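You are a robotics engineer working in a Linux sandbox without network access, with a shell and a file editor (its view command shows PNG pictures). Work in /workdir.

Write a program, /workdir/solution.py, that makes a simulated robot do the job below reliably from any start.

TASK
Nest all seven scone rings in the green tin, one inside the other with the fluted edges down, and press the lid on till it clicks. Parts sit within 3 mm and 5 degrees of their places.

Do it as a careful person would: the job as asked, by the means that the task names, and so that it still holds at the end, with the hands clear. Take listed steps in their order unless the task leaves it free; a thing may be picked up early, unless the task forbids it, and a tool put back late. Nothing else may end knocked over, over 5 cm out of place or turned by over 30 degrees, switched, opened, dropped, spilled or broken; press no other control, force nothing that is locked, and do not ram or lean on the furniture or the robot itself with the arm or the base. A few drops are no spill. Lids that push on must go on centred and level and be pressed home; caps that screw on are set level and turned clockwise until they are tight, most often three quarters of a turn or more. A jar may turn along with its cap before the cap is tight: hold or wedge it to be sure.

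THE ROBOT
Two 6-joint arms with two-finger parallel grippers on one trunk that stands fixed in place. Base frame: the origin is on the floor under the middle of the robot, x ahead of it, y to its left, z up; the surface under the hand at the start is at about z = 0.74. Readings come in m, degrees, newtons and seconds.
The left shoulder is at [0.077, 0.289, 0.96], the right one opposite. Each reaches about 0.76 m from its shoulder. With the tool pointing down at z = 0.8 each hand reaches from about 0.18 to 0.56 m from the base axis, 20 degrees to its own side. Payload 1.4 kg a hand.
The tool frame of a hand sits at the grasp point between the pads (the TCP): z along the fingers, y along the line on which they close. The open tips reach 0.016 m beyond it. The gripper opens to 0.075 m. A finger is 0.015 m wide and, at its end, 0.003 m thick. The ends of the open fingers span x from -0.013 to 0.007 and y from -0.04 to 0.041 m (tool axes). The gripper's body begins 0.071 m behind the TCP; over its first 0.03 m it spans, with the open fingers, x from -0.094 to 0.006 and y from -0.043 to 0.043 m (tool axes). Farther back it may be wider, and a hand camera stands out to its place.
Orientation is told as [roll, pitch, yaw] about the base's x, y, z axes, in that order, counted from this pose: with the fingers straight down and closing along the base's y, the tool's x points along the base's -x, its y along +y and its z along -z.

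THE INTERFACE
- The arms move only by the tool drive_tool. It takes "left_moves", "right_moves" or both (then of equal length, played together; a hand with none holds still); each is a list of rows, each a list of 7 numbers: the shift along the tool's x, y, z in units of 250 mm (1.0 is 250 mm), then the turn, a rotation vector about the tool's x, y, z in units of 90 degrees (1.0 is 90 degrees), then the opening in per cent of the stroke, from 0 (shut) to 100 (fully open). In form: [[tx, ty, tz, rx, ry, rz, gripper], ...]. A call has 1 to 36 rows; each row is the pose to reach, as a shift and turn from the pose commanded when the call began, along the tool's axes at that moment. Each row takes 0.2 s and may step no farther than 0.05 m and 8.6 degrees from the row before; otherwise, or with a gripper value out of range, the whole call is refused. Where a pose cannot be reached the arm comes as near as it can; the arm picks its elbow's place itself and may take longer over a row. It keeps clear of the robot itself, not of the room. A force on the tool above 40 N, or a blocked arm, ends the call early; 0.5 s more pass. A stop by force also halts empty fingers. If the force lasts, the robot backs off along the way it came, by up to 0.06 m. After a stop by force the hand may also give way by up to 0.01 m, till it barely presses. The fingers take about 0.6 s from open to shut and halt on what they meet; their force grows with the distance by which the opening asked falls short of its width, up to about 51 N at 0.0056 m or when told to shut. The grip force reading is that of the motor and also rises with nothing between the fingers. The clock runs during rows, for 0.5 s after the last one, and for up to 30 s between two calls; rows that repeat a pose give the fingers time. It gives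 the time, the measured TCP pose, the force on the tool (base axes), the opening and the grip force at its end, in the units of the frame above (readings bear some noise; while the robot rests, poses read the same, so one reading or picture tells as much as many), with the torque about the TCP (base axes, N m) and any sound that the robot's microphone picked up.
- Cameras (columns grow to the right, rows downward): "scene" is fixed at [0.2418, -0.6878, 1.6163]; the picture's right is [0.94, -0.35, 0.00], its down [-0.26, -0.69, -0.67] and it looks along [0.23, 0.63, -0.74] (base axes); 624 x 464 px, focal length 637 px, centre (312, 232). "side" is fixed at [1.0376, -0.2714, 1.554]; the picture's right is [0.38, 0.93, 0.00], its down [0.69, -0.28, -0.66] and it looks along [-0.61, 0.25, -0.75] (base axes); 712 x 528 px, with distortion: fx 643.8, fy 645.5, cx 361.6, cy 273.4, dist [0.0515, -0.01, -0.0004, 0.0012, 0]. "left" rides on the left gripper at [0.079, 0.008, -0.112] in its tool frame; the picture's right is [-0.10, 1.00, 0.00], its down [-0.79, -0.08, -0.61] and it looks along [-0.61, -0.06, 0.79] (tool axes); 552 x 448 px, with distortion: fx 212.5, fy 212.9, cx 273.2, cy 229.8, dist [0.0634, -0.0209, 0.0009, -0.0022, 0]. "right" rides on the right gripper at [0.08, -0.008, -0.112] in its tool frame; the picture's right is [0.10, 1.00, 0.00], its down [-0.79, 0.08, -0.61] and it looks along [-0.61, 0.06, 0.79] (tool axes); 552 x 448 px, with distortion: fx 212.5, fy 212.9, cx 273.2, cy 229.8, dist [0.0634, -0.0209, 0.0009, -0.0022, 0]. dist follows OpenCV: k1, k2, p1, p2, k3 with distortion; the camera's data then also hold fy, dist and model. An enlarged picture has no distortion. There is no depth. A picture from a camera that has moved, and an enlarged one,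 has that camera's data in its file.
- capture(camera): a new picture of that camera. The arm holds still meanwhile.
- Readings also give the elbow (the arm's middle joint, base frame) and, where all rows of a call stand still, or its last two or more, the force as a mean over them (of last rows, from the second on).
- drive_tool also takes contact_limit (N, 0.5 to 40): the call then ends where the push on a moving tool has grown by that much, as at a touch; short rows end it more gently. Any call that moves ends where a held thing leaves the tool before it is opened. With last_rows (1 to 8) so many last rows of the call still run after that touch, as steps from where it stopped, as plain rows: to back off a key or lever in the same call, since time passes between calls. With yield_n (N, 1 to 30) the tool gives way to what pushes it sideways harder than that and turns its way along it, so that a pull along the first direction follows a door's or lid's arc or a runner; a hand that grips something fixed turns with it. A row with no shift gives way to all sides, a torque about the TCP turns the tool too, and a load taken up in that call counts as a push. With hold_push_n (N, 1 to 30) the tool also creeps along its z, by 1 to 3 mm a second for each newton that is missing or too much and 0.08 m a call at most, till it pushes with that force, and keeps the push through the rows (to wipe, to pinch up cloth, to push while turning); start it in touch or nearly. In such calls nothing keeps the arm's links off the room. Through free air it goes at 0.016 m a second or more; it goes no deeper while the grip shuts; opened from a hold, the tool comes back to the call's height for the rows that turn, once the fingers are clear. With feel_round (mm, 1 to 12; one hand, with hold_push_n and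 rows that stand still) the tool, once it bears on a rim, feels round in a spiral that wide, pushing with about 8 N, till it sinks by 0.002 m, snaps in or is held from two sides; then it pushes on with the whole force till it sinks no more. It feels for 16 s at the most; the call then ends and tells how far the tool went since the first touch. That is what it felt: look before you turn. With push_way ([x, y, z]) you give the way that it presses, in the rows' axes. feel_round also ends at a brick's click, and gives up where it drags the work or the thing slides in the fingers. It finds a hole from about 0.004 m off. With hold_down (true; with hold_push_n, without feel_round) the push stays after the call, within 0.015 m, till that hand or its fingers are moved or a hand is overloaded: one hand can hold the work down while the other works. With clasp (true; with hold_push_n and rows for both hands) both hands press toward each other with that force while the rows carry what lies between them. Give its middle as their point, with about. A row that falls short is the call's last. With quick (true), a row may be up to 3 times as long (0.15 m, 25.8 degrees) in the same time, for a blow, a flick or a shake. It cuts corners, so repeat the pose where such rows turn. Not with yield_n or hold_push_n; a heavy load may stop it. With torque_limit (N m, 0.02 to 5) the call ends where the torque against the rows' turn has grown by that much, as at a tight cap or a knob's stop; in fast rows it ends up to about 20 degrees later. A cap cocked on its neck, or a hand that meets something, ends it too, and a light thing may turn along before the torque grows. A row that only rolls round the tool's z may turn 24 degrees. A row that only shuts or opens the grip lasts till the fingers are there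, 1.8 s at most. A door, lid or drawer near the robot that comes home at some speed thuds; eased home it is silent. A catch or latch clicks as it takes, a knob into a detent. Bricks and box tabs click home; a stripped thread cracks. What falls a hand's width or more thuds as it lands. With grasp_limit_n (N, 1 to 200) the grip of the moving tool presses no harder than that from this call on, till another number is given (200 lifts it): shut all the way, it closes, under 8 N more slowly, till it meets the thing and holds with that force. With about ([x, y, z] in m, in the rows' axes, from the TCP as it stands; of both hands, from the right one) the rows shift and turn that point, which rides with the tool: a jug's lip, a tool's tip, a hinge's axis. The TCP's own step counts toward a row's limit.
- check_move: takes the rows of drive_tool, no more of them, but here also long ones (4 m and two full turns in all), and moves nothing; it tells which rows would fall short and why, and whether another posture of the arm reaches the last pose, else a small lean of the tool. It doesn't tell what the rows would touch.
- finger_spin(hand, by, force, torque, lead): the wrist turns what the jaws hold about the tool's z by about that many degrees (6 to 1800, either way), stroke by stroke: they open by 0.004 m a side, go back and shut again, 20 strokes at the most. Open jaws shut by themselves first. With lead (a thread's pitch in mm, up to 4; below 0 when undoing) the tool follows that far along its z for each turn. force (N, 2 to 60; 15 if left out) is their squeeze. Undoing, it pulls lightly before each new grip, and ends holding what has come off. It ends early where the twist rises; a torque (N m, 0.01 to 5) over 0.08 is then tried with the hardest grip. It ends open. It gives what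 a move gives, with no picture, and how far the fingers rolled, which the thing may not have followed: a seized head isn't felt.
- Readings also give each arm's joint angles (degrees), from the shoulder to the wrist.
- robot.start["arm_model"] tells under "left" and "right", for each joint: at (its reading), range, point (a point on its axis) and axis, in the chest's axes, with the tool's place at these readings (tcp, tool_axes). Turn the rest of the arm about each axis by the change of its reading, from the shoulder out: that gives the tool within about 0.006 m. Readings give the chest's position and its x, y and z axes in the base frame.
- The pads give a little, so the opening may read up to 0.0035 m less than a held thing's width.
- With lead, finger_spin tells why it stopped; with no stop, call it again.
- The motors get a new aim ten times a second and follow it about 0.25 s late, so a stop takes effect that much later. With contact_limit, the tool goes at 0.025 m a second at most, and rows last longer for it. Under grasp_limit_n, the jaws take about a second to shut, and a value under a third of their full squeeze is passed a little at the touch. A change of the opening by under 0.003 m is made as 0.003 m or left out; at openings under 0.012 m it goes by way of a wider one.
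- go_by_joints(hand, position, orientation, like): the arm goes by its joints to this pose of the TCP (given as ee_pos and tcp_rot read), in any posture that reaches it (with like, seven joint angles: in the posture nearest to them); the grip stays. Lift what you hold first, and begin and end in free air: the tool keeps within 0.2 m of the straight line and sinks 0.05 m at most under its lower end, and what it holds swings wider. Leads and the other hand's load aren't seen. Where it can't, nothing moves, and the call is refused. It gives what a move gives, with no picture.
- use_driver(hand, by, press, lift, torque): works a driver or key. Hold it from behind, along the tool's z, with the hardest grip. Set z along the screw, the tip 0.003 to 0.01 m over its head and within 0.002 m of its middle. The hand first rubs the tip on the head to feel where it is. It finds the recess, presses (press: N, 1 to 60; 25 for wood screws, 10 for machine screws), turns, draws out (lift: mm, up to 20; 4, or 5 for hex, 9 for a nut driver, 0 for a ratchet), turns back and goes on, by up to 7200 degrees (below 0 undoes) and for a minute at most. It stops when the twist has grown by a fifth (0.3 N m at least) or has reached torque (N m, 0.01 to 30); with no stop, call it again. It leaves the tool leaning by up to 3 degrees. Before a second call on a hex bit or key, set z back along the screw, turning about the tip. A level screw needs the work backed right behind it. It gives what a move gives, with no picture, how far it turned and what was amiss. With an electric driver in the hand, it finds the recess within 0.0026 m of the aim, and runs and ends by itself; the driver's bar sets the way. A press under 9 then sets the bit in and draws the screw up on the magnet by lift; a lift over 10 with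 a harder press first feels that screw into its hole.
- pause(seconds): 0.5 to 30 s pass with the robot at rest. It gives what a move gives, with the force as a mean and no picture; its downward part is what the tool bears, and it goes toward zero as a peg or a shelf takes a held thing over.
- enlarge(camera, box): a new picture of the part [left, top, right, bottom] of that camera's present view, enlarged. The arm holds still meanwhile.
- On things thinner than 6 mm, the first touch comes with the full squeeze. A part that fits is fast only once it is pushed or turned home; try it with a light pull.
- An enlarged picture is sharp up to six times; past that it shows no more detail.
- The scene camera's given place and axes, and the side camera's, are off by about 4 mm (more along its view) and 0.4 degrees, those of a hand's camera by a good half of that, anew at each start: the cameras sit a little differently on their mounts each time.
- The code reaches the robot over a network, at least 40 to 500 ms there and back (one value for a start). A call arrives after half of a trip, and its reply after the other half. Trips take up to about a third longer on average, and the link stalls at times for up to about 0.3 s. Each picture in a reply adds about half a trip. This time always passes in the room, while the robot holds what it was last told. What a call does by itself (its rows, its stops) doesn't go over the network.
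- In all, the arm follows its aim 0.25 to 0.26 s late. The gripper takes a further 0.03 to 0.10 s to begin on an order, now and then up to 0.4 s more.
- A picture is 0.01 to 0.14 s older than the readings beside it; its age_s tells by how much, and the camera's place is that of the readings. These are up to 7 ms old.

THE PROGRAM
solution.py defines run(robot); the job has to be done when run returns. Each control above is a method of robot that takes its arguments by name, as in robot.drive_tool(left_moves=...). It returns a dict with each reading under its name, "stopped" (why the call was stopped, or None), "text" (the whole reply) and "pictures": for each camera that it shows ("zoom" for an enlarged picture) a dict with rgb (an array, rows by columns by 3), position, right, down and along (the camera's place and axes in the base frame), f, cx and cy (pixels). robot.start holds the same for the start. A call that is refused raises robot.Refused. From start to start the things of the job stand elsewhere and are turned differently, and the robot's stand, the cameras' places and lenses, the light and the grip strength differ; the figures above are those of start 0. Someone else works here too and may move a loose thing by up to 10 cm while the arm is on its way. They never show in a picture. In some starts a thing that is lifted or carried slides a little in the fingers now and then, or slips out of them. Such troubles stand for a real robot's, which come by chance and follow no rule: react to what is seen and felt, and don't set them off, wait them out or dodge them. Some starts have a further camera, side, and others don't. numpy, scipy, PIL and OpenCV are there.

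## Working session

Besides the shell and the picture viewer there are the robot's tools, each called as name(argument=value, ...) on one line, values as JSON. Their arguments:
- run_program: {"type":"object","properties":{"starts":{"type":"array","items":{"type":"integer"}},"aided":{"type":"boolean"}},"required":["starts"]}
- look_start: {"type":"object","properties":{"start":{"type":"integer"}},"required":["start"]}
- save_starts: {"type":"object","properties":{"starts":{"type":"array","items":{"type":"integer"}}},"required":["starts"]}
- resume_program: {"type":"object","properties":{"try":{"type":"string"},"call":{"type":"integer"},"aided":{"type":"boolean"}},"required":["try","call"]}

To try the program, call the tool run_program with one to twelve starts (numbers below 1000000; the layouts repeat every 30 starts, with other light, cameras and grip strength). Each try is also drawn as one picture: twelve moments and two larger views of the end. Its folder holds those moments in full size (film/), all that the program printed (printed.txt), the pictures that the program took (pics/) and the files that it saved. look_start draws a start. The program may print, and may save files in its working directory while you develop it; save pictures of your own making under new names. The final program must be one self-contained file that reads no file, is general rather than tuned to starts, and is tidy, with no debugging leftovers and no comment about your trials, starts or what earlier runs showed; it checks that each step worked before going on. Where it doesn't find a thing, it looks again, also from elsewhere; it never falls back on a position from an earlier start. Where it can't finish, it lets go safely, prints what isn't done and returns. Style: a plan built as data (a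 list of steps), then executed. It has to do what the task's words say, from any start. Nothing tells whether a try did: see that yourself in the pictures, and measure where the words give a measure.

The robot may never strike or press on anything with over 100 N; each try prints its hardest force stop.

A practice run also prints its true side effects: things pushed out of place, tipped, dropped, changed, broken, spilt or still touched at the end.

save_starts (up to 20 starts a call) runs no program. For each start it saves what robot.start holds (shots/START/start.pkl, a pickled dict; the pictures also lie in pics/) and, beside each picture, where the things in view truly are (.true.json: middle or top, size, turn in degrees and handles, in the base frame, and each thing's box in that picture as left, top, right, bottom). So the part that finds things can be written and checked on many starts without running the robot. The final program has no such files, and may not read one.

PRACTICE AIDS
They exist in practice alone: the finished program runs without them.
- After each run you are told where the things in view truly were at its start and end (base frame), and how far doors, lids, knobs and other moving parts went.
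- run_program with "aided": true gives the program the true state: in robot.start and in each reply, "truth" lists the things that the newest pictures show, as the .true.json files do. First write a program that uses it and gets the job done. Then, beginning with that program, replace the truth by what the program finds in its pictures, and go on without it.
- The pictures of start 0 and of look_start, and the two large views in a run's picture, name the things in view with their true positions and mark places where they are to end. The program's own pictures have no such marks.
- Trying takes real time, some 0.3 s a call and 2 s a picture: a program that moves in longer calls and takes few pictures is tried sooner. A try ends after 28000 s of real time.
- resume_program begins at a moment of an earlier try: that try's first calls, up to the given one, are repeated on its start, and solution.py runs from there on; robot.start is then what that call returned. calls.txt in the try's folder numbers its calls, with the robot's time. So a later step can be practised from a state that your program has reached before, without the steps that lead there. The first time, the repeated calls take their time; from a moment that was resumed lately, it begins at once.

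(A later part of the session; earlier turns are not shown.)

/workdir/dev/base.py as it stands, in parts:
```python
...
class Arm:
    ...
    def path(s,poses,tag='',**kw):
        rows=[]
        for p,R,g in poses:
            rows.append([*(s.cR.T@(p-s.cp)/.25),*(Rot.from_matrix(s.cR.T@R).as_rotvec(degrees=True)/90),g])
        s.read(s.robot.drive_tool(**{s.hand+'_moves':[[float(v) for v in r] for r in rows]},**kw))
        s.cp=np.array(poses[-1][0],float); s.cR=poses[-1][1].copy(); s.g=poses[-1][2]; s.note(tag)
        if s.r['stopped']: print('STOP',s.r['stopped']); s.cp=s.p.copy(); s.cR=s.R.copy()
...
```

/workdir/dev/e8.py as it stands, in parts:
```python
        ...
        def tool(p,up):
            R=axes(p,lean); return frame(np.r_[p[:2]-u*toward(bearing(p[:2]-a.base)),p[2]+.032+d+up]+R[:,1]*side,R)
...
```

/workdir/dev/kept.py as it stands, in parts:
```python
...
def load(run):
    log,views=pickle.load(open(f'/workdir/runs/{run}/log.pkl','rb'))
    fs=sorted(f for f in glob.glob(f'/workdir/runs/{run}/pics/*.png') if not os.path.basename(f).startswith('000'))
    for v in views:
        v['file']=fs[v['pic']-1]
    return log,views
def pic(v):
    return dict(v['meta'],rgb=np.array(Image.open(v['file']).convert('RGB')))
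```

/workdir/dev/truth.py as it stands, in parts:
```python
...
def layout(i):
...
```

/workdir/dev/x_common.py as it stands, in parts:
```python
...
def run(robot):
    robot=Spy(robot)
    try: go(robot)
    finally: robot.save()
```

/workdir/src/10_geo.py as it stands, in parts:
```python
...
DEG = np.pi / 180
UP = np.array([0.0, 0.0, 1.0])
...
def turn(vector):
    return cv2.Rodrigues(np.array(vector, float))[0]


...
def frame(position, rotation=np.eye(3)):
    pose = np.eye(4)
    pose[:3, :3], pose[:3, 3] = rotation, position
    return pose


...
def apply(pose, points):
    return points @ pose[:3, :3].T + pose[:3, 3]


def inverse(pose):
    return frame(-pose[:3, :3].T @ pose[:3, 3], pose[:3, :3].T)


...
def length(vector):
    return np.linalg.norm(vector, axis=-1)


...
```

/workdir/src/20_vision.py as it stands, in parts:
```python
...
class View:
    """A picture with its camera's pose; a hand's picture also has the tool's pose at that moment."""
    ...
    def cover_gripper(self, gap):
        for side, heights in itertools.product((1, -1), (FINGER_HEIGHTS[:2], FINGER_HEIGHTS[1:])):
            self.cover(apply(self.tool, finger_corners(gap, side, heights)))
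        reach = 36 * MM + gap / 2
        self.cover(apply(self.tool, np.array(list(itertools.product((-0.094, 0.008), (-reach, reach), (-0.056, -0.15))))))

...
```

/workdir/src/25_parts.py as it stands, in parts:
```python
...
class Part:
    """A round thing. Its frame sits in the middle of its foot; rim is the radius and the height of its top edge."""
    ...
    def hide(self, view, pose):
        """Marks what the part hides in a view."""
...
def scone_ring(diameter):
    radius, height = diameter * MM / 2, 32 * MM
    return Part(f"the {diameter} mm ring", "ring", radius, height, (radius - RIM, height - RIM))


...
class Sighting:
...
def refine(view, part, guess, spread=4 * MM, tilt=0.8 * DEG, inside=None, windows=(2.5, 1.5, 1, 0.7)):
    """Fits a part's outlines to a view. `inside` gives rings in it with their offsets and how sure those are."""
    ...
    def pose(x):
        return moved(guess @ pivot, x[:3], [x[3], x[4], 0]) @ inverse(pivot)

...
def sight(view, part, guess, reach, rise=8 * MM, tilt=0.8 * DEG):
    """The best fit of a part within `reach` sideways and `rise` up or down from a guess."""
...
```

```bash
cd /workdir && for f in dev/lib.py dev/kept.py dev/x_common.py dev/e8.py dev/e9.py dev/fine.py dev/c3.py dev/c4.py dev/c5.py dev/c6.py dev/g1.py dev/g3.py tmp/mont.py tmp/notes.py tmp/trace.py; do echo "#### $f"; cat $f; done
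```

```text
#### dev/lib.py
import glob,sys,pickle,json,os
for f in sorted(glob.glob('/workdir/src/[1-8]*.py')): exec(compile(open(f).read(),f,'exec'))
np.set_printoptions(precision=1,suppress=True,linewidth=200)
sys.path.insert(0,'/workdir/dev')
from truth import layout
class Stub:
    class Refused(Exception): pass
    def __init__(s,i): s.start=pickle.load(open(f'/workdir/shots/{i}/start.pkl','rb'))
def others(i):
    th={}
    for f in glob.glob(f'/workdir/shots/{i}/pics/*.true.json'):
        for t in json.load(open(f))['things']:
            if 'scone ring' not in t['name'] and 'green' not in t['name']: th[t['name']]=t
    return th
#### dev/kept.py
import pickle,glob,os,json,numpy as np
from PIL import Image
def load(run):
    log,views=pickle.load(open(f'/workdir/runs/{run}/log.pkl','rb'))
    fs=sorted(f for f in glob.glob(f'/workdir/runs/{run}/pics/*.png') if not os.path.basename(f).startswith('000'))
    for v in views:
        v['file']=fs[v['pic']-1]
    return log,views
def pic(v):
    return dict(v['meta'],rgb=np.array(Image.open(v['file']).convert('RGB')))
#### dev/x_common.py
# ---- experiment helpers
import pickle
np.set_printoptions(precision=1,suppress=True,linewidth=200)
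def things(truth):
    th={}
    for t in truth or []:
        if 'scone ring' in t['name']: th[int(round(max(t['size'][:2])*100))*10]=t
        elif t['name']=='green ring tin': th['tin']=t
        elif t['name']=='green tin lid': th['lid']=t
    return th
NPIC=[0]
def draw(view,outlines,tag):
    im=view.picture['rgb'].copy()
    im[view.clear==0]=im[view.clear==0]*.7+np.array([0,0,60])
    for X in outlines:
        for u,w in view.project(X)[::2]:
            if abs(u)<3000 and abs(w)<3000: cv2.circle(im,(int(round(u)),int(round(w))),1,(255,0,0),-1)
    NPIC[0]+=1; cv2.imwrite('dbg_%03d_%s.png'%(NPIC[0],tag),im[...,::-1])
def shape(k): return ('tin',circle(.050,.04)) if k=='tin' else ('ring',circle(k/2000-RIM,.031))
def calibrate_mount(arm):
    O=finger_outlines(arm.gap); view=arm.look(apply(arm.pose,np.vstack(O))*1.0+0)
    f=lambda x:[apply(view.tool@frame(-x[:3],turn(x[3:])),o) for o in O]
    x,c=view.fit(['finger']*len(O),f,np.zeros(6),np.diag([.004]*3+[.003]*3)**2,(8,5,3,2,1,.7,.7))
    print('mount',x[:3]*1000,x[3:]/DEG,[round(view.support('finger',o)[0],2) for o in f(x)]); draw(view,f(x),'fing')
    arm.mount=inverse(frame(-x[:3],turn(x[3:])))@arm.mount
def calibrate(arm,th,poses):
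    cov=np.eye(6)*(2.5*DEG)**2; ks=[k for k in th if k!='lid']
    O=[shape(k)[1]+np.r_[th[k]['centre'][:2],TABLE] for k in ks]; kinds=[shape(k)[0] for k in ks]
    for n,pose in enumerate(poses):
        arm.go(pose,opening=0 if n else STROKE)
        if n==0: calibrate_mount(arm); arm.grip(0)
        view=arm.look(); view.cover_gripper(arm.gap)
        read=inverse(arm.error(arm.joints))@view.tool
        def f(x):
            T=view.tool@inverse(moved(arm.error(arm.joints,x[:6])@read,x[6:9],x[9:12])); return [apply(T,o) for o in O]
        C=np.zeros((12,12)); C[:6,:6]=cov; C[6:,6:]=np.diag([.001]*3+[.25*DEG]*3)**2
        x0=np.r_[arm.offsets,np.zeros(6)]; rng=np.random.default_rng(0); best=None
        for t in range(14 if n==0 else 1):
            g=x0.copy()
            if t:
                J=arm.chain(arm.joints)[1]; g[:6]=np.linalg.solve(J,np.r_[0,0,0,rng.normal(0,2.2*DEG,3)])
            x,c=view.fit(kinds,f,g,C,(12,8,5,3,2,1.5)); sc=sum(a*b for a,b in (view.support(k,o) for k,o in zip(kinds,f(x))))
            if best is None or sc>best[0]: best=sc,x,c
        sc,x,c=best; draw(view,f(x),'cal'); arm.offsets=x[:6]; cov=c[:6,:6]
        print('cal',round(sc,2),x[:6]/DEG,x[6:9]*1000,x[9:]/DEG)
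def sight(view,k,foot,half=.012,sz=.003,st=.5*DEG):
    kind,O=shape(k); top=O[0,2]; O=O-UP*top
    s,c=view.circles(kind,[O[0,0]],moved(foot,foot[:3,2]*top),half)[0][0]
    P=lambda x: frame(c+x[:3],turn([x[3],x[4],0])@foot[:3,:3])
    x,cov=view.fit([kind],lambda x:[apply(P(x),O)],np.zeros(5),np.diag([.005,.005,sz,st,st])**2)
    sup=view.support(kind,apply(P(x),O))
    return P(x)@frame(-UP*top),sup,apply(P(x),O)
def tilt(P): return np.array([P[0,2],P[1,2]])/DEG
class Spy:
    def __init__(s,robot): s._r=robot; s.start=robot.start; s.Refused=robot.Refused; s.n=0; s.pics=0; s.truth={}; s.log=[]; s.views=[]; s.truth.update(things(robot.start.get('truth')))
    def __getattr__(s,k):
        f=getattr(s._r,k)
        def g(**kw):
            r=f(**kw); s.n+=1; s.pics+=len(r.get('pictures',{}))
            if r.get('pictures'): s.truth.update(things(r.get('truth')))
            s.log.append((s.n,k,kw,{a:b for a,b in r.items() if a not in('pictures','text')}))
            return r
        return g
    def keep(s,view,**kw): s.views.append(dict(call=s.n,pic=s.pics,meta={k:v for k,v in view.picture.items() if k!='rgb'},pose=view.pose,tool=view.tool,truth=dict(s.truth),**kw))
    def save(s): pickle.dump((s.log,s.views),open('log.pkl','wb'))
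def hold_geometry(k,lean):
    R=k/2000-.0017; c,s=np.cos(lean),np.sin(lean)
    for h in np.arange(22,4,-1)*MM:
        d=TIP_Z*c+FINGER_FRONT*s-h
        H=np.array([0,*FINGER_HEIGHTS]); X=np.array([FINGER_FRONT,*FINGER_BACK])
        pts=[]
        for HH,XX in ((FINGER_HEIGHTS,np.full(3,FINGER_FRONT)),(H,X)):
            D=(TIP_Z-HH)*c+XX*s; U=(TIP_Z-HH)*s-XX*c
            pts.append([np.interp(-d,-D,U),np.interp(-d,-D,np.interp(HH,FINGER_HEIGHTS,FINGER_THICKNESS))])
        a,b=np.array(pts); L=length(b-a); n=np.array([-(b-a)[1],(b-a)[0]])/L
        if L/2>=R: continue
        centre=(a+b)/2-n*np.sqrt(R*R-L*L/4)
        if np.sqrt(R*R-a[1]**2)-L/2>=.003: break
    return h,d,centre[0],-2*centre[1]
def run(robot):
    robot=Spy(robot)
    try: go(robot)
    finally: robot.save()
#### dev/e8.py
def section(lean,h,gap=0):
    c,s=np.cos(lean),np.sin(lean); d=TIP_Z*c+FINGER_FRONT*s-h
    H=np.array([0,*FINGER_HEIGHTS]); X=np.array([FINGER_FRONT,*FINGER_BACK]); pts=[]
    for HH,XX in ((FINGER_HEIGHTS,np.full(3,FINGER_FRONT)),(H,X)):
        D=(TIP_Z-HH)*c+XX*s; U=(TIP_Z-HH)*s-XX*c
        u,t=np.interp(-d,-D,U),np.interp(-d,-D,np.interp(HH,FINGER_HEIGHTS,FINGER_THICKNESS))+gap/2
        pts+=[[u,t],[u,-t]]
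    return d,np.array(pts)
def go(robot):
    th=robot.truth; A={h:Arm(robot,h) for h in ('left','right')}
    def now(k):
        t=things(a.reply.get('truth')).get(k)
        return None if t is None else np.r_[t['centre'],t['tilt']*.001]
    def lean_for(arm,*ps):
        for lean in np.arange(0,46,3)*DEG:
            js=[arm.solve(frame(np.r_[p[:2],.84],tool_axes(bearing(np.array(p[:2])-arm.base),-lean))) for p in ps]
            if all(j is not None and j[2]>36*DEG for j in js): return lean
        return 9
    def axes(p,lean=0,dy=0): return tool_axes(bearing(np.array(p[:2])-a.base)+dy*DEG,-lean)
    park=lambda arm: arm.go(moved(arm.pose,[0,0,.9-arm.pose[2,3]]),frame([.27,np.sign(arm.base[1])*.38,.98],tool_axes(0)))
    park(A['right'])
    for name,a in A.items():
        s=np.sign(a.base[1]); P=lambda p,dy=0: frame(p,axes(p,0,dy))
        calibrate(a,th,[P([.36,s*.2,.95]),P([.40,s*.2,.88],45),P([.40,s*.1,.88],-45)]); park(a)
    tr=lambda k: np.r_[th[k]['centre'][:2],th[k]['foot_top_z'][0]]
    def by(m): a.drive([moved(a.aim,m*f) for f in (.5,1)])
    def to(goal): by(difference(goal,a.pose)[:3])
    placed=[]; H=DEPTHS[int(abs(th['tin']['yaw']))%len(DEPTHS)]
    def offs(): return ' '.join('%d:%d,%d%s'%(j,*np.round((now(j)-now('tin'))[:2]*1000),'' if now(j)[3]<.001 else 't%d'%(now(j)[3]*1000)) for j in placed if now(j) is not None)
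    for k in range(90,20,-10):
        robot.capture(camera='scene')
        best=min(A.values(),key=lambda arm:lean_for(arm,tr(k),tr('tin'))); lean=lean_for(best,tr(k),tr('tin'))
        if lean>1 or tr(k)[0]<.27: print('skip',k); continue
        if best is not a: park(a)
        a=best; s=np.sign(a.base[1]); mode='out' if k<=60 else 'wall'
        h=H; d,pts=section(lean,h); u=pts[:,0].mean(); side=0 if mode=='out' else s*(k/2000-.001); wide=k/1000+.012 if mode=='out' else .014
        def tool(p,up):
            R=axes(p,lean); return frame(np.r_[p[:2]-u*toward(bearing(p[:2]-a.base)),p[2]+.032+d+up]+R[:,1]*side,R)
        a.go(moved(a.pose,[0,0,.85-a.pose[2,3]]),tool(tr(k),.07),opening=wide)
        for _ in range(3):
            p=tr(k); a.go(tool(p,h+.022)); by(-UP*.01); robot.pause(seconds=1.5); v=a.look(circle(k/2000+.02,.03)+tr(k))
            if length(p-tr(k))<.002: break
        v.cover_gripper(a.gap); robot.keep(v,tag='above',k=k,gap=a.gap)
        F,sup,O=sight(v,k,frame(tr(k)),sz=.002); p=F[:3,3]
        for up in (h/2+.004,0): to(tool(p,up))
        v=a.look(circle(k/2000+.02,.03)+tr(k)); robot.keep(v,tag='down',k=k,gap=a.gap)
        a.grip(0); g=a.gap; a.go(tool(p,.03),pace=.01); v=a.look(circle(k/2000+.02,.06)+tr(k)); robot.keep(v,tag='held',k=k,gap=a.gap)
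        if now(k) is None or now(k)[2]<.765: print(k,'MISSED'); continue
        rel=lambda: apply(inverse(a.pose),now(k)[:3])*1000
        r0=rel(); T=tr('tin'); a.go(tool(p,.09),tool(T,.09)); a.go(tool(T,.062)); v=a.look(circle(.065,.045)+T); robot.keep(v,tag='hover',k=k,gap=a.gap)
        if now(k) is None or length(rel()-r0)>12: print(k,'LOST',a.reply['stopped'],now(k),a.gap); continue
        slid=rel()-r0
        def servo(z): by(np.r_[(now('tin')-now(k))[:2],z+.016-now(k)[2]])
        for z in (.794,.788,.784): servo(z)
        v=a.look(circle(.065,.045)+T); robot.keep(v,tag='entry',k=k,gap=a.gap)
        zend=.744+h+.002+(.004 if k==90 else 0)
        for z in (.779,.774,(.774+zend)/2,zend+.003,zend): servo(z)
        v=a.look(circle(.065,.04)+T); robot.keep(v,tag='low',k=k,gap=a.gap); placed.append(k)
        print(k,a.name,'lean',round(lean/DEG),'h',h,'gap',g,'slid',slid,'drop',round(now(k)[2]*1000-760),'F',a.reply[a.name+'_ft_force'][2],'|',offs())
        a.grip(a.gap+.006); a.go(moved(a.pose,UP*.02),pace=.01); a.grip(.001); v=a.look(circle(.065,.04)+T); robot.keep(v,tag='after',k=k,gap=a.gap); print('     ->',offs())
        if now(k)[3]>.002: continue
        d,pts=section(lean,.008,.001); R=axes(T,lean); B=np.array([toward(bearing(T[:2]-a.base)),R[:2,1]]); pts=pts@B
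        G=np.dstack(np.meshgrid(*[np.arange(-.045,.045,.0002)]*2)).reshape(-1,2); G=G[(length(G[:,None]+pts)<k/2000-.0017).all(1)]
        F,_,_=sight(v,'tin',frame(tr('tin'))); err=F[:3,3]-tr('tin')
        for it in range(2):
            e=(now('tin')-now(k))[:2]
            if length(e)<.0015 and (k>50 or it): break
            if length(e)<.0015: e=np.array([.0015,.0015])
            n=e/length(e); o=G[(G@n).argmax()]; c=now(k)[:2]+err[:2]; z=.776+err[2]+d
            W=lambda xy,up=0: frame(np.r_[xy,z+up],R)
            if it==0: a.go(W(c+o-n*.004,.018)); to(W(c+o-n*.004,.008))
            to(W(c+o-n*.004)); to(W(c+o-n*.001)); to(W(c+o+e)); o1=offs(); to(W(c+o+e-n*.004)); print('     push',e*1000,'->',o1.split()[-1],'->',offs(),a.reply['stopped'] or '')
        a.go(moved(a.pose,UP*.03),pace=.01)
DEPTHS=[.005,.010]
#### dev/e9.py
def go(robot):
    th=robot.truth; A={h:Arm(robot,h) for h in ('left','right')}
    def mv(a,p,**kw):
        try: a.go(p,**kw)
        except Trouble as e: print(e,[l for l in a.reply['text'].split('\n') if 'reach' in l])
    for a in A.values(): mv(a,a.polar(.22,-a.side*35*DEG,.96))
    for cam in ('scene','side'):
        if cam not in robot.start['pictures']: continue
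        v=View(robot.capture(camera=cam)['pictures'][cam]); robot.keep(v,tag='whole',cam=cam)
        H,W=v.clear.shape
        for j in range(3):
            for i in range(3):
                box=[round(i*W/3),round(j*H/3),round((i+1)*W/3),round((j+1)*H/3)]
                robot.keep(View(robot.enlarge(camera=cam,box=box)['pictures']['zoom']),tag='tile',cam=cam,box=box)
        if cam=='scene':
            for k in ('lid','tin'): robot.keep(View(enlarged(robot,cam,v,circle(.06,.02)+np.r_[th[k]['centre'][:2],TABLE])),tag='close',cam=cam,k=k)
    park=lambda a: mv(a,a.polar(.2,min(0,a.side)*30*DEG,.96))
    park(A['right'])
    P=np.array([t['centre'][:2] for t in th.values()])
    for a in A.values():
        near=P[np.argsort(length(P-a.base))[:5]].mean(0); b=bearing(near-a.base); r=np.clip(length(near-a.base)-.05,.25,.38)
        for n,pose in enumerate([a.polar(r-.03,b,.98,5*DEG),a.polar(r,b+.2,.90,0,-40*DEG),a.polar(r,b-.2,.90,0,40*DEG)]):
            mv(a,pose,opening=STROKE)
            robot.keep(a.look(),tag='wide',cam=a.name,joints=a.joints,gap=a.gap,n=n)
            robot.keep(a.look(apply(a.pose,np.vstack(finger_outlines(a.gap)))),tag='fingers',cam=a.name,joints=a.joints,gap=a.gap,n=n)
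        if a.name=='left':
            p=np.array(th['lid']['centre'][:2])
            mv(a,a.stance(np.r_[p,.83],(22 if length(p-a.base)<.55 else 32)*DEG),opening=.045)
            robot.keep(a.look(circle(.075,.02)+np.r_[p,TABLE]),tag='lid',cam=a.name,joints=a.joints,gap=a.gap)
            mv(a,moved(a.pose,UP*.02))
        park(a)
#### dev/fine.py
# prototype of a sharper bead fit
from lib import *
def polish(view,part,guess,spread,tilt,W=.75e-3,half=.1,blurpx=.6,count=160,sig=(.5,.4,.3,.2,.15),passes=3,dr=0,norm=0):
    st=.1e-3; off=np.arange(-30,31)*st; O=circle(part.rim[0]+dr,0,count); top=guess@frame(UP*part.rim[1])
    pose=lambda x: moved(top,x[:3],[x[3],x[4],0])
    prior=np.diag(1/np.r_[np.broadcast_to(spread,3),tilt,tilt]**2); x=np.zeros(5)
    for _ in range(passes):
        P=apply(pose(x),O); px=view.project(P); al=np.roll(px,-1,0)-np.roll(px,1,0); al/=length(al)[:,None]; out=np.c_[-al[:,1],al[:,0]]
        sc=view.picture['f']/view.depth(P)
        # exact size of a millimetre across the line of sight
        ray=P-view.pose[:3,3]; tan=np.roll(P,-1,0)-np.roll(P,1,0); n=np.cross(ray,tan); n/=length(n)[:,None]
        sc=np.abs(np.sum((view.project(P+n*1e-4)-px)*out,1))/1e-4
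        rays=px[:,None]+out[:,None]*np.outer(sc,off)[...,None]
        pr=sum(view.sample(rays+k*al[:,None]) for k in(-2,-1,0,1,2))/5
        b=blurpx/np.median(sc)/st
        g=ndimage.gaussian_filter1d(pr,b,axis=1,order=1,mode='nearest')*b*2.5
        m=np.sqrt(g[...,0]**2+2*g[...,1]**2+2*g[...,2]**2); m=soft(m,half)
        if norm: m=m-ndimage.gaussian_filter1d(m,norm,axis=1,mode='nearest')
        k=W/st; r=sum(ndimage.shift(m,(0,s*k),order=1,mode='nearest') for s in(1,-1))/2*view.shows(px)[:,None]
        rows=np.array([np.sum((view.project(apply(pose(x+1e-5*u),O))-px)*out,1)/sc/1e-5 for u in np.eye(5)]).T
        step=np.zeros(5); lik=np.exp(8*r)*view.shows(px)[:,None]+1e-9
        for s in np.repeat(np.array(sig)*1e-3,4):
            w=lik*np.exp(-.5*((off-(rows@step)[:,None])/s)**2); mu=(w@off)/w.sum(1); t=view.shows(px)/s**2*(s/.25e-3)**2
            info=rows.T@(rows*t[:,None])+prior; step=np.linalg.solve(info,rows.T@(t*mu)-prior@x)
        x+=step; sig=sig[1:]
    return pose(x)@frame(-UP*part.rim[1]),r[:,30].sum()/view.shows(px).sum()
#### dev/c3.py
# relative accuracy: held ring against the nest
from lib import *
from kept import *
import time
D=float(sys.argv[1])*MM
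TIN=Part('tin','tin',.051,.04,(.0498,.0398)); RG={k:scone_ring(k) for k in range(30,100,10)}
for r in RG.values(): r.rim=(r.rim[0]+D,r.rim[1])
E=[]
for run in ['014_start28','014_start9','014_start5','014_start2']:
    log,views=load(run); hold=None
    for v in views:
        th=v['truth']; k=v['k']; T=np.array(th['tin']['centre']); c=np.array(th[k]['centre']); ring=RG[k]
        if v['tag'] not in('held','hover','entry','low','after'): continue
        view=View(pic(v),v['pose'],v['tool']); view.cover_gripper(v['gap']); t=time.time()
        if v['tag']=='held':
            s=sight(view,ring,frame(c-UP*.016),.015,tilt=3*DEG); hold=inverse(view.tool)@s.pose; continue
        if length((c-T)[:2])>.02: continue
        ins={RG[j]:((np.array(th[j]['centre'])-T)[:2],.001) for j in RG if j>=k+(v['tag']!='after') and length(np.array(th[j]['centre'])-T)<.008}
        if v['tag']!='after':
            h=refine(view,ring,view.tool@hold,.001,1*DEG,windows=(1.5,1,.7)); ring.hide(view,h.pose)
        n0=sight(view,TIN,frame(T-UP*.02),.015); n=refine(view,TIN,n0.pose,.002,inside=ins,windows=(1.5,1,.7))
        if v['tag']=='after': m=np.r_[n.inside[ring][0],0]; sup=n.inside[ring][1]; tl=0
        else:
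            L=np.eye(3); m=apply(h.pose,UP*.016)-apply(n.pose,UP*.02); m=turn(np.cross(n.pose[:3,2],UP))@m; sup=h.support; tl=np.arccos(h.pose[:3,2]@n.pose[:3,2])/DEG
        e=m-(c-T); b=toward(bearing(T-view.pose[:3,3])); e=np.array([e[:2]@b,e[:2]@[-b[1],b[0]],e[2]])*1000
        E.append((k,v['tag'],*e))
        if len(sys.argv)>2: print(run[4:],k,'%5s'%v['tag'],e,'tilt %.1f/%d'%(tl,th[k]['tilt']),'sup %.2f %.2f'%(sup,n.support),'tin shift',(n.point-n0.point)*1000,'%.1fs'%(time.time()-t))
for k in RG:
    for tags in(('hover','entry','low'),('after',)):
        e=np.array([x[2:] for x in E if x[0]==k and x[1] in tags]); print(k,len(e),e.mean(0),e.std(0),end='   ')
    print()
#### dev/c4.py
# intrinsic accuracy of the held ring's range, and of the pre-grip range
from lib import *
from kept import *
D=float(sys.argv[1])*MM
TIN=Part('tin','tin',.051,.04,(.0498,.0398)); RG={k:scone_ring(k) for k in range(30,100,10)}
for r in RG.values(): r.rim=(r.rim[0]+D,r.rim[1])
ims=[]
for run in ['014_start28','014_start9','014_start5','014_start2']:
    log,views=load(run); hold=None
    for v in views:
        th=v['truth']; k=v['k']; T=np.array(th['tin']['centre']); c=np.array(th[k]['centre']); ring=RG[k]
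        view=View(pic(v),v['pose'],v['tool']); view.cover_gripper(v['gap']+(.004 if k<=60 and v['tag'] in('held','low') else 0))
        if v['tag']=='down':
            s=sight(view,ring,frame(c-UP*.016),.015); pre=apply(inverse(view.tool)@s.pose,UP*.031)
        if v['tag']=='held':
            s=sight(view,ring,frame(c-UP*.016),.015,tilt=2*DEG); hold=inverse(view.tool)@s.pose; held=apply(hold,UP*.031)
        if v['tag']!='low' or length((c-T)[:2])>.02: continue
        ins={RG[j]:((np.array(th[j]['centre'])-T)[:2],.001) for j in RG if j>k and length(np.array(th[j]['centre'])-T)<.008}
        h=refine(view,ring,view.tool@hold,.005,2*DEG,windows=(1.5,1,1,.7,.7)); ring.hide(view,h.pose)
        n0=sight(view,TIN,frame(T-UP*.02),.015); n=refine(view,TIN,n0.pose,.002,inside=ins,windows=(1.5,1,.7))
        R=turn(np.cross(n.pose[:3,2],UP)); true=apply(inverse(view.tool),apply(n.pose,UP*.02)+R.T@(c-T)+h.pose[:3,2]*.015)
        low=apply(inverse(view.tool)@h.pose,UP*.031); ray=true-apply(inverse(view.tool),view.pose[:3,3]); ray/=length(ray)
        print(run[4:],k,'true',true*1000,'along ray: pre %.1f held %.1f low %.1f'%tuple((p-true)@ray*1000 for p in(pre,held,low)),'pre-true',(pre-true)*1000,'tilt %.1f/%d'%(np.arccos(h.pose[:3,2]@n.pose[:3,2])/DEG,th[k]['tilt']))
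        if run=='014_start28' and k in(30,50):
            im=cv2.resize(view.picture['rgb'],None,fx=3,fy=3,interpolation=cv2.INTER_CUBIC)
            for u,w in (view.project(apply(h.pose,circle(*ring.rim)))+.5)*3-.5: cv2.circle(im,(round(u),round(w)),1,(255,0,0),-1)
            u,w=((view.project(apply(h.pose,UP*.031))+.5)*3).astype(int); ims.append(cv2.getRectSubPix(im,(760,560),(int(u),int(w))))
cv2.imwrite('/workdir/tmp/m.png',np.hstack(ims)[...,::-1])
#### dev/c5.py
from lib import *
from kept import *
RG={k:scone_ring(k) for k in range(30,100,10)}
ims=[]
for run,k in [('014_start28',30),('014_start28',50),('014_start28',70),('014_start9',40)]:
    log,views=load(run); row=[]
    for v in views:
        if v['k']!=k or v['tag'] not in('above','down','held','low'): continue
        th=v['truth']; c=np.array(th[k]['centre']); ring=RG[k]
        view=View(pic(v),v['pose'],v['tool']); view.cover_gripper(v['gap']+(.003 if k<=60 and v['tag'] in('held','low') else 0))
        s=sight(view,ring,frame(c-UP*.016),.015,tilt=(2 if v['tag'] in('held','low') else .7)*DEG)
        b=bearing(view.pose[:3,3]-c); P=apply(s.pose,arc(*ring.rim,b,b+2*np.pi,400))
        px,nm,off,resp=view.across('ring',P,0); out=nm/length(nm)[:,None]**2
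        o=np.arange(-4,4.01,.05)*MM; rays=px[:,None]+out[:,None]*o[:,None]
        im=cv2.remap(view.picture['rgb'],rays.astype(np.float32),None,cv2.INTER_CUBIC).transpose(1,0,2)[::-1].copy()
        im[80,::4]=(255,0,0); im[[60,100],::8]=(0,0,255); im[-6:,~view.shows(px)]=(255,0,255); im[:2]=255; im[:,:2]=255
        cv2.putText(im,'%d %s'%(k,v['tag']),(5,15),0,.5,(255,255,0)); row.append(im)
    ims.append(np.hstack(row))
cv2.imwrite('/workdir/tmp/m.png',np.vstack(ims)[...,::-1])
#### dev/c6.py
from fine import *
from kept import *
RG={k:scone_ring(k) for k in range(30,100,10)}
ims=[]
for run,k in [('014_start28',30),('014_start28',50),('014_start28',70),('014_start9',40)]:
    log,views=load(run); row=[]
    for v in views:
        if v['k']!=k or v['tag'] not in('above','down','held','low'): continue
        th=v['truth']; c=np.array(th[k]['centre']); ring=RG[k]
        view=View(pic(v),v['pose'],v['tool']); view.cover_gripper(v['gap']+(.003 if k<=60 and v['tag'] in('held','low') else 0))
        s=sight(view,ring,frame(c-UP*.016),.015,tilt=(2 if v['tag'] in('held','low') else .7)*DEG)
        s.pose,_=polish(view,ring,s.pose,.004,(2 if v["tag"] in("held","low") else .7)*DEG)
        b=bearing(view.pose[:3,3]-c); P=apply(s.pose,arc(*ring.rim,b,b+2*np.pi,400))
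        px,nm,off,resp=view.across('ring',P,0); out=nm/length(nm)[:,None]**2
        o=np.arange(-4,4.01,.05)*MM; rays=px[:,None]+out[:,None]*o[:,None]
        im=cv2.remap(view.picture['rgb'],rays.astype(np.float32),None,cv2.INTER_CUBIC).transpose(1,0,2)[::-1].copy()
        im[80,::4]=(255,0,0); im[[60,100],::8]=(0,0,255); im[-6:,~view.shows(px)]=(255,0,255); im[:2]=255; im[:,:2]=255
        cv2.putText(im,'%d %s'%(k,v['tag']),(5,15),0,.5,(255,255,0)); row.append(im)
    ims.append(np.hstack(row))
cv2.imwrite('/workdir/tmp/m.png',np.vstack(ims)[...,::-1])
#### dev/g1.py
from lib import *
from kept import *
import time
def mosaic(whole,tiles,n=3):
    P={k:whole[k] for k in('position','right','down','along')}; P.update({k:n*whole[k] for k in('f','cx','cy')})
    P['rgb']=cv2.resize(whole['rgb'],None,fx=n,fy=n)
    for t in tiles:
        s=P['f']/t['f']; M=np.float32([[s,0,P['cx']-s*t['cx']+(s-1)/2],[0,s,P['cy']-s*t['cy']+(s-1)/2]])
        cv2.warpAffine(t['rgb'],M,P['rgb'].shape[1::-1],dst=P['rgb'],borderMode=cv2.BORDER_TRANSPARENT)
    return P
S=(30,31,33,34,36,38,40,42,45,49)
def fixed(s):
    log,views=load('016_start%d'%s); out={}
    for cam in('scene','side'):
        w=[pic(v) for v in views if v['cam']==cam and v['tag']=='whole']
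        if w: out[cam]=(w[0],mosaic(w[0],[pic(v) for v in views if v['cam']==cam and v['tag']=='tile']))
    return out,views
if __name__=='__main__':
  for s in S:
    F,views=fixed(s); L=layout(s%30)
    for cam,ps in F.items():
        for p,nm in zip(ps,('whole','mosaic')):
            v=View(p); t=time.time(); ks=list(range(30,100,10))
            c=lambda z: frame([.5,.15,z])
            f=v.circles('ring',[k/2000-.001 for k in ks],c(.771),.55,.001,6)+v.circles('tin',[.0497],c(.78),.55,.001,6)+v.circles('lid',[.0545],c(.751),.55,.001,6)
            o=''
            for k,cs in zip(ks+['tin','lid'],f):
                good=[a for a,b in cs if length(b[:2]-L[k])<.025]; bad=[a for a,b in cs if length(b[:2]-L[k])>=.025]
                o+=' %2d/%2d%s'%(100*max(good+[0]),100*max(bad+[0]),'!' if max(good+[0])<max(bad+[0]) else ' ')
            print(s,'%5s'%cam,'%6s'%nm,o,round(time.time()-t),flush=True)
#### dev/g3.py
from lib import *
from kept import *
from g1 import S
np.set_printoptions(precision=2,suppress=True,linewidth=200)
ims=[]
for s in (30,34,40,45,49):
    log,views=load('016_start%d'%s); L=layout(s%30)
    for k in('lid','tin'):
        v=[v for v in views if v['tag']=='close' and v['k']==k][0]; view=View(pic(v))
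        if k=='lid':
            sc,c=view.circles('lid',[.0545],frame([*L[k],.751]),.025)[0][0]
            b=bearing(view.pose[:2,3]-c[:2]); arc=lambda r,z,a0,a1,n=40: np.c_[r*toward(b+np.linspace(a0,a1,n)*DEG).T,np.full(n,z)]
            f=lambda x:[c+np.r_[x[:2],0]+o for o in (arc(.0545+x[2],0,95,265),arc(.0545+x[2],-.010+x[3],-85,85))]
            x,cov=view.fit(['lid','lid'],f,np.zeros(4),np.diag([.003,.003,.001,.002])**2,(2,1.5,1,1))
            print(s,k,x*1000,[view.support('lid',o)[0] for o in f(x)])
            c=c+np.r_[x[:2],0]; O=[c+circle(.0545+x[2]),c+arc(.055,-.0105,-90,90),c+circle(.0105,.0225,40),c+arc(.011,.011,-90,90,20)]
        else:
            sc,c=view.circles('tin',[.0497],frame([*L[k],.78]),.025)[0][0]
            f=lambda x:[c+np.r_[x[:2],0]+circle(.0497+x[2])]
            x,cov=view.fit(['tin'],f,np.zeros(3),np.diag([.003,.003,.001])**2,(2,1.5,1,1)); print(s,k,x*1000)
            b=bearing(view.pose[:2,3]-c[:2]); c=c+np.r_[x[:2],0]; O=[c+circle(.0497)]+[c+arc(.0505,z,-80,80) for z in(-.01,-.035,-.04)]
        if s in(40,49):
            im=cv2.resize(view.picture['rgb'],None,fx=2.5,fy=2.5,interpolation=cv2.INTER_CUBIC)
            for o in O:
                for u,w in (view.project(o)+.5)*2.5-.5: cv2.circle(im,(round(u),round(w)),1,(255,0,0),-1)
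            u,w=((view.project(c)+.5)*2.5).astype(int); ims.append(cv2.getRectSubPix(im,(900,760),(int(u),int(w)+(0 if k=='lid' else 50))))
cv2.imwrite('/workdir/tmp/m.png',np.vstack([np.hstack(ims[:2]),np.hstack(ims[2:])])[...,::-1])
#### tmp/mont.py
from PIL import Image, ImageDraw
import sys,os
out,cols,w=sys.argv[1],int(sys.argv[2]),int(sys.argv[3])
fs=sys.argv[4:]
ims=[Image.open(f).convert('RGB') for f in fs]
ims=[a.resize((w,int(a.size[1]*w/a.size[0])),Image.LANCZOS) for a in ims]
H=max(a.size[1] for a in ims)
im=Image.new('RGB',(w*cols,H*((len(ims)+cols-1)//cols)))
for k,(a,f) in enumerate(zip(ims,fs)):
    ImageDraw.Draw(a).text((3,3),os.path.basename(f),fill=(255,0,0))
    im.paste(a,(k%cols*w,k//cols*H))
im.save(out)
#### tmp/notes.py
import pickle,glob,collections,re,sys
std=lambda k: k.startswith(('left_','right_','chest','clock','truth','stopped','stops so')) or 'joints allow' in k
c=collections.Counter()
for f in sys.argv[1:]:
    try:
        log,views=pickle.load(open(f+'/log.pkl','rb'))
        for n,k,kw,r in log:
            for a,b in r.items():
                if not std(a): c[re.sub(r'[\d.]+','#',a+' :: '+str(b))[:220]]+=1
            if r.get('stopped'): c['STOP '+re.sub(r'[\d.]+','#',r['stopped'])[:220]]+=1
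    except Exception as e: pass
for a,b in c.most_common(): print(b,a)
#### tmp/trace.py
import pickle,sys,numpy as np
np.set_printoptions(precision=0,suppress=True,linewidth=220)
def things(truth):
    th={}
    for t in truth or []:
        if 'scone ring' in t['name']: th[str(int(round(max(t['size'][:2])*100))*10)]=t
        elif t['name']=='green ring tin': th['tin']=t
        elif t['name']=='green tin lid': th['lid']=t
    return th
log,views=pickle.load(open(sys.argv[1]+'/log.pkl','rb')); k=sys.argv[2]; a,b=int(sys.argv[3]),int(sys.argv[4])
for n,c,kw,r in log:
    if not a<=n<=b: continue
    h='left' if 'left_moves' in kw else 'right' if 'right_moves' in kw else None
    t=things(r.get('truth')).get(k)
    s=(np.array(t['centre'])*1000,t['tilt']) if t else ''
    if h: print(n,h,len(kw[h+'_moves']),r['clock'],np.array(r[h+'_ee_pos'])*1000,np.array(r[h+'_tcp_rot']),'F',np.array(r[h+'_ft_force']),'gap',r[h+'_finger_gap'],r[h+'_grip_force'],*s,r['stopped'] or '')
    else: print(n,c,*s)
```

View /workdir/start0/pics/000_scene.png

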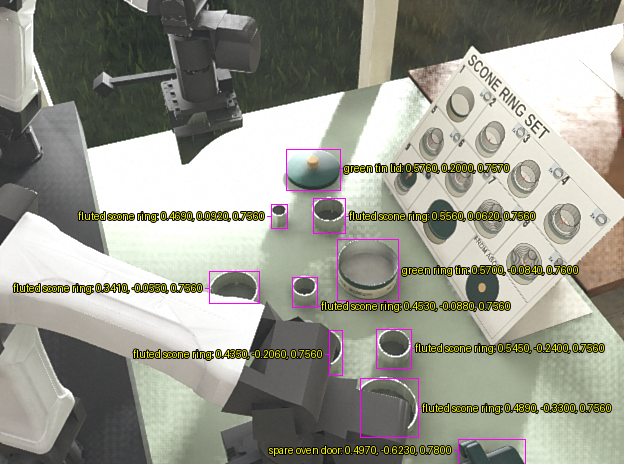

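```bash
cd /workdir/dev && python - <<'E'
from kept import *
import subprocess
log,views=load('014_start28')
fs=[v['file'] for v in views if v['k'] in (80,50,30) and v['tag'] in('above','held','entry','low')]
subprocess.run(['python','../tmp/mont.py','../tmp/m.png','4','480']+fs)
E
cat truth.py; python - <<'E'
import sys; sys.path.insert(0,'/workdir/dev')
from lib import *
for i in range(30):
    L=layout(i); print(i,' '.join('%s:%d,%d'%(k,*(np.array(v)[:2]*1000)) for k,v in sorted(L.items(),key=lambda kv:str(kv[0]))))
E
```

```text
import pickle, json, glob, numpy as np
def layout(i):
    th={}
    for f in glob.glob(f'/workdir/shots/{i}/pics/*.true.json'):
        for t in json.load(open(f))['things']:
            if 'scone ring' in t['name']: th[int(round(t['size'][0]*100))*10]=np.array(t['centre'][:2])
            elif t['name']=='green ring tin': th['tin']=np.array(t['centre'][:2])
            elif t['name']=='green tin lid': th['lid']=np.array(t['centre'][:2])
    return th
0 30:469,92 40:453,-88 50:545,-240 60:556,62 70:435,-206 80:341,-55 90:489,-330 lid:576,200 tin:570,-84
1 30:650,40 40:438,-12 50:434,-134 60:376,145 70:331,-256 80:520,100 90:549,-255 lid:584,239 tin:539,-62
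2 30:575,-231 40:240,-94 50:602,-42 60:445,271 70:364,-31 80:605,110 90:466,-202 lid:597,265 tin:436,119
3 30:344,-244 40:383,44 50:244,-193 60:300,42 70:596,-168 80:575,150 90:527,-302 lid:577,311 tin:463,-109
4 30:318,161 40:505,450 50:564,232 60:231,330 70:381,278 80:388,463 90:553,56 lid:294,557 tin:730,188
5 30:334,-206 40:467,59 50:520,-345 60:295,-86 70:603,-11 80:407,245 90:512,-241 lid:593,292 tin:460,-45
6 30:422,209 40:298,467 50:482,96 60:537,247 70:433,337 80:468,457 90:685,200 lid:295,627 tin:298,147
7 30:475,132 40:485,233 50:546,-192 60:266,5 70:386,20 80:638,-61 90:321,-211 lid:351,244 tin:527,-70
8 30:387,265 40:469,463 50:538,120 60:274,268 70:621,196 80:396,582 90:752,112 lid:292,468 tin:592,326
9 30:500,-14 40:351,-119 50:368,-224 60:579,-29 70:245,-66 80:339,226 90:599,-209 lid:629,338 tin:503,75
10 30:460,148 40:309,-79 50:609,-194 60:611,-64 70:413,-325 80:487,49 90:607,-334 lid:571,292 tin:480,-116
11 30:390,110 40:561,-55 50:481,-99 60:369,190 70:466,-203 80:496,82 90:547,-343 lid:552,255 tin:307,-120
12 30:489,55 40:203,425 50:576,45 60:239,239 70:486,219 80:342,168 90:664,153 lid:316,490 tin:432,346
13 30:517,159 40:310,-5 50:503,-108 60:414,188 70:481,61 80:617,93 90:560,-214 lid:428,326 tin:372,-196
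14 30:431,-156 40:486,-2 50:317,-52 60:352,33 70:527,-265 80:369,234 90:324,-280 lid:653,226 tin:577,-123
15 30:322,-25 40:517,61 50:383,-303 60:429,167 70:602,64 80:324,97 90:563,-195 lid:600,216 tin:495,-60
16 30:397,48 40:509,26 50:342,-134 60:329,35 70:639,-134 80:639,-23 90:578,-350 lid:563,244 tin:509,-146
17 30:391,-8 40:414,64 50:457,-185 60:398,154 70:390,-92 80:583,82 90:524,-345 lid:583,291 tin:597,-140
18 30:283,62 40:324,-21 50:635,-272 60:495,72 70:627,-93 80:599,70 90:347,-263 lid:427,225 tin:459,-91
19 30:371,12 40:479,-61 50:371,-241 60:592,47 70:575,-193 80:457,108 90:650,-347 lid:610,292 tin:367,-121
20 30:617,48 40:425,203 50:439,49 60:326,196 70:499,-51 80:571,138 90:471,-174 lid:662,273 tin:293,62
21 30:529,348 40:310,405 50:619,297 60:421,436 70:659,33 80:447,255 90:712,181 lid:369,570 tin:519,114
22 30:413,-61 40:327,-179 50:482,-137 60:296,-27 70:514,3 80:312,210 90:562,-246 lid:500,391 tin:509,192
23 30:383,-134 40:470,-93 50:415,-234 60:366,161 70:332,0 80:474,39 90:586,-267 lid:569,247 tin:582,-127
24 30:464,6 40:645,99 50:705,-249 60:445,330 70:475,-212 80:350,67 90:588,-164 lid:649,270 tin:484,195
25 30:499,-136 40:608,27 50:496,-312 60:412,119 70:609,-153 80:529,151 90:336,-234 lid:615,331 tin:458,-15
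26 30:435,19 40:357,-134 50:253,-127 60:424,91 70:473,-340 80:555,62 90:598,-272 lid:590,254 tin:514,-80
27 30:637,-66 40:323,-116 50:367,-312 60:317,42 70:417,-218 80:539,87 90:560,-338 lid:612,282 tin:450,-65
28 30:321,184 40:410,307 50:534,-27 60:426,468 70:485,363 80:472,101 90:581,220 lid:290,652 tin:316,404
29 30:598,-82 40:551,14 50:441,-196 60:561,173 70:545,-200 80:337,-82 90:534,-330 lid:403,218 tin:480,-76
```

View /workdir/tmp/m.png

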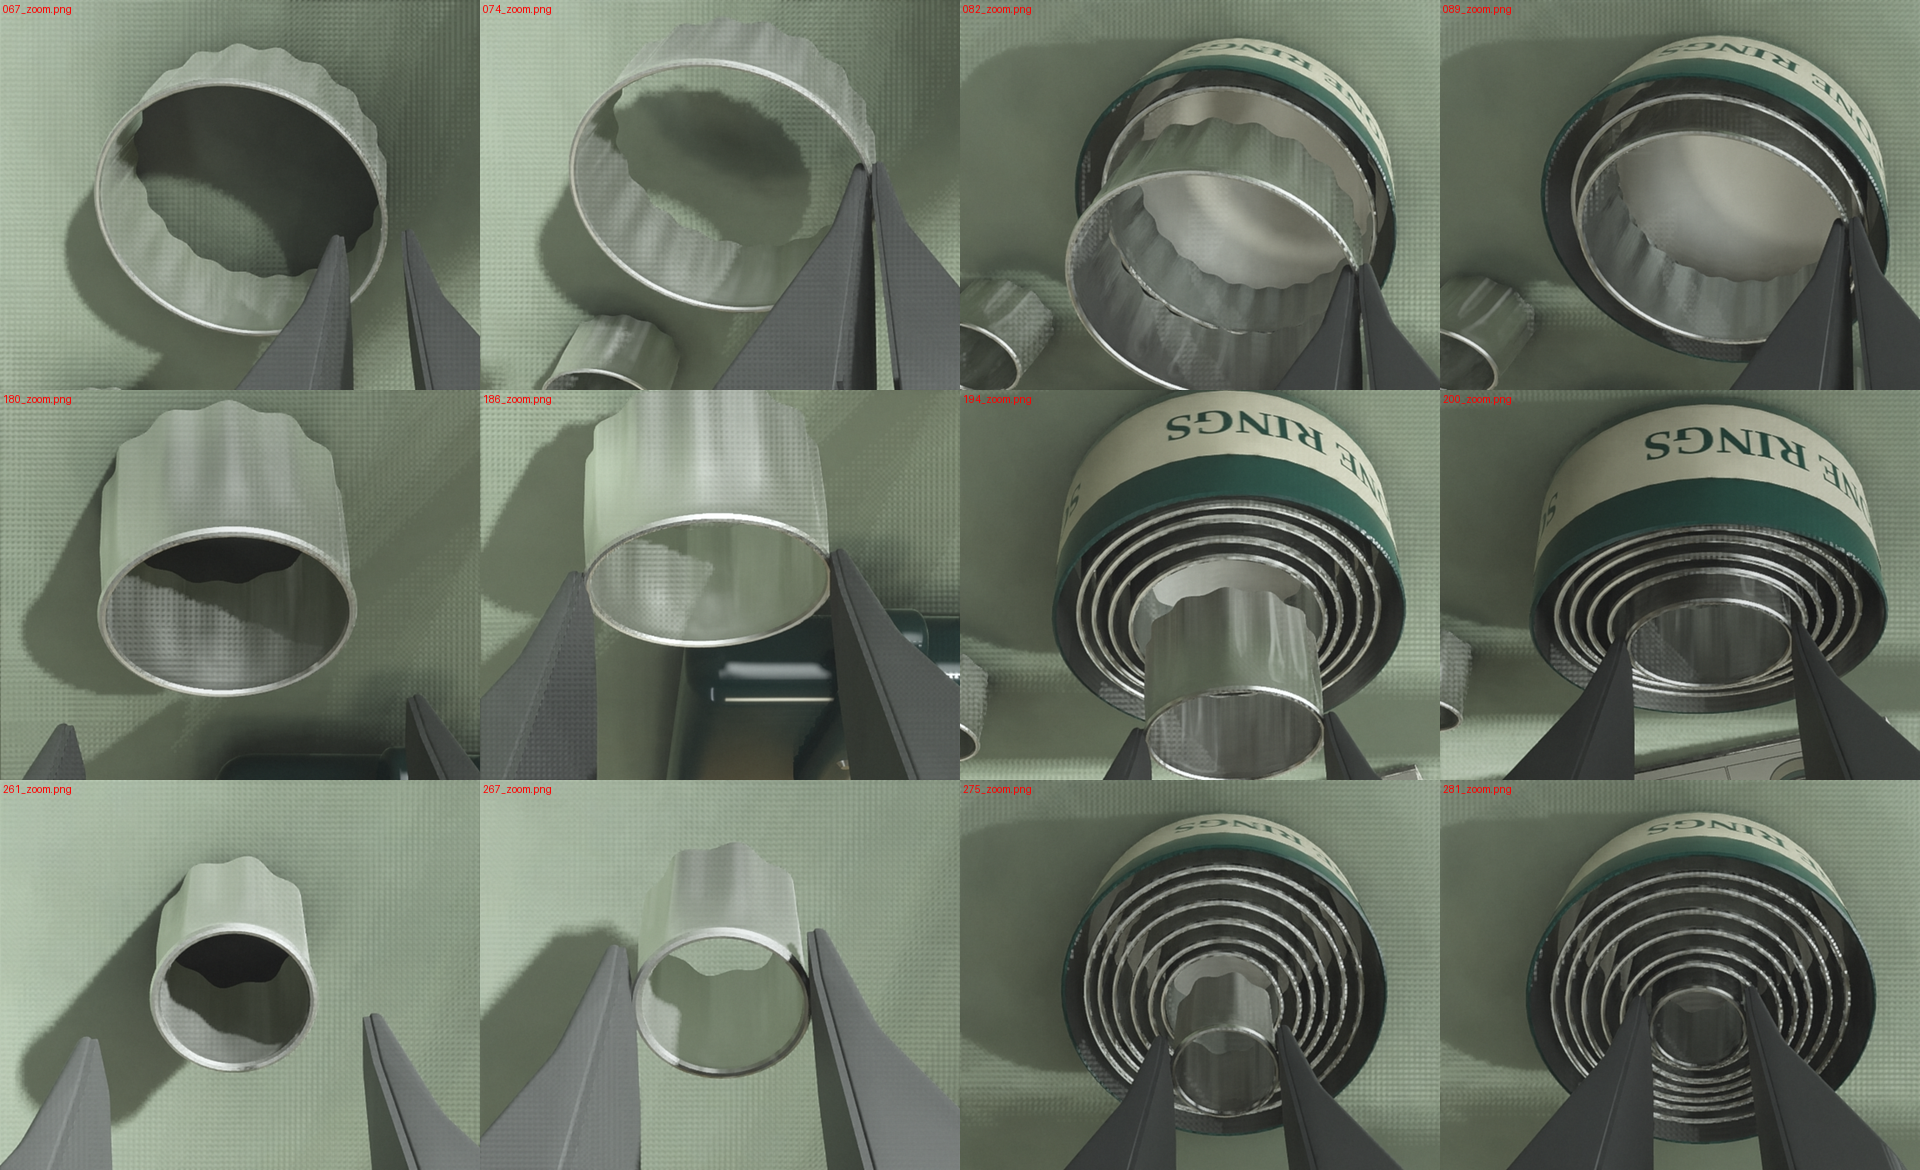

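```bash
cd /workdir/dev && cat > c7.py <<'E'
# collect cases for tuning the range of a ring
from fine import *
from kept import *
TIN=Part('tin','tin',.051,.04,(.0498,.0398)); RG={k:scone_ring(k) for k in range(30,100,10)}
cases=[]
for run in ['014_start28','014_start9','014_start5','014_start2']:
    log,views=load(run); cur={}
    for v in views:
        th=v['truth']; k=v['k']; T=np.array(th['tin']['centre']); c=np.array(th[k]['centre']); ring=RG[k]
        view=View(pic(v),v['pose'],v['tool']); view.cover_gripper(v['gap']+(.002 if k<=60 and v['tag'] in('held','low','entry','hover') else 0))
        if v['tag']=='above': cur=dict(k=k,run=run,true=[])
        if v['tag'] in('above','down','held'):
            s=sight(view,ring,frame(c-UP*.016),.015,tilt=(2 if v['tag']=='held' else .8)*DEG); cur[v['tag']]=(v,s.pose)
            hold=inverse(view.tool)@s.pose
        if v['tag'] not in('low','entry','hover') or length((c-T)[:2])>.02: continue
        ins={RG[j]:((np.array(th[j]['centre'])-T)[:2],.001) for j in RG if j>k and length(np.array(th[j]['centre'])-T)<.008}
        h=refine(view,ring,view.tool@hold,.001,1*DEG,windows=(1.5,1,.7)); ring.hide(view,h.pose)
        n0=sight(view,TIN,frame(T-UP*.02),.015); n=refine(view,TIN,n0.pose,.002,inside=ins,windows=(1.5,1,.7))
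        R=turn(np.cross(n.pose[:3,2],UP)); true=apply(inverse(view.tool),apply(n.pose,UP*.02)+R.T@(c-T)+h.pose[:3,2]*.015)
        cur['true'].append(true)
        if v['tag']=='low': cases.append(cur); print(run,k,np.array(cur['true']).ravel()*1000)
pickle.dump(cases,open('../tmp/cases.pkl','wb'))
E
time python c7.py
```

```text
014_start28 90 [ -2.5 -44.3   7.3  -2.2 -43.6   7.2  -1.9 -43.5   6.7]
014_start28 80 [  0.1 -38.4  11.2   0.3 -38.5  11.3   0.3 -38.6  11.1]
014_start28 70 [ -1.3 -33.9  11.   -0.6 -33.8  11.5  -1.4 -33.5  11.8]
014_start28 60 [-5.3 -0.3 12.2 -5.4 -1.  12.8 -5.1  0.  12.9]
014_start28 50 [-1.6  0.  17.9 -2.2 -0.3 18.7 -1.8 -0.2 18.8]
014_start28 40 [-3.9 -0.5 11.8 -4.1 -0.2 11.9 -3.4 -0.4 12.8]
014_start28 30 [-4.4  0.1 12.7 -4.1  0.5 12.7 -3.8  0.3 12.2]
014_start9 90 [-0.9 43.8 11.9 -0.5 44.3 11.9 -1.5 44.5 12.3]
014_start9 60 [ 1.4 -0.1 13.7  1.6 -0.1 13.3  0.7 -0.  13. ]
014_start9 50 [ 0.3 -0.4 16.   0.8  0.1 16.6  0.2  0.1 16.3]
014_start9 40 [-0.3  1.  13.2 -0.2  0.5 13.2  0.4  1.2 13.3]
014_start9 30 [ 1.4 -0.1 14.2  1.7 -0.3 13.7  1.   0.3 14.3]
014_start5 90 [ 1.2 43.2 11.8  0.3 42.9 11.4  1.3 43.1 11.3]
014_start2 90 [-1.3 44.1  9.5 -1.7 43.5 10.1 -1.4 44.4  8.8]
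real	0m17.618s
user	0m17.501s
sys	0m0.194s
```

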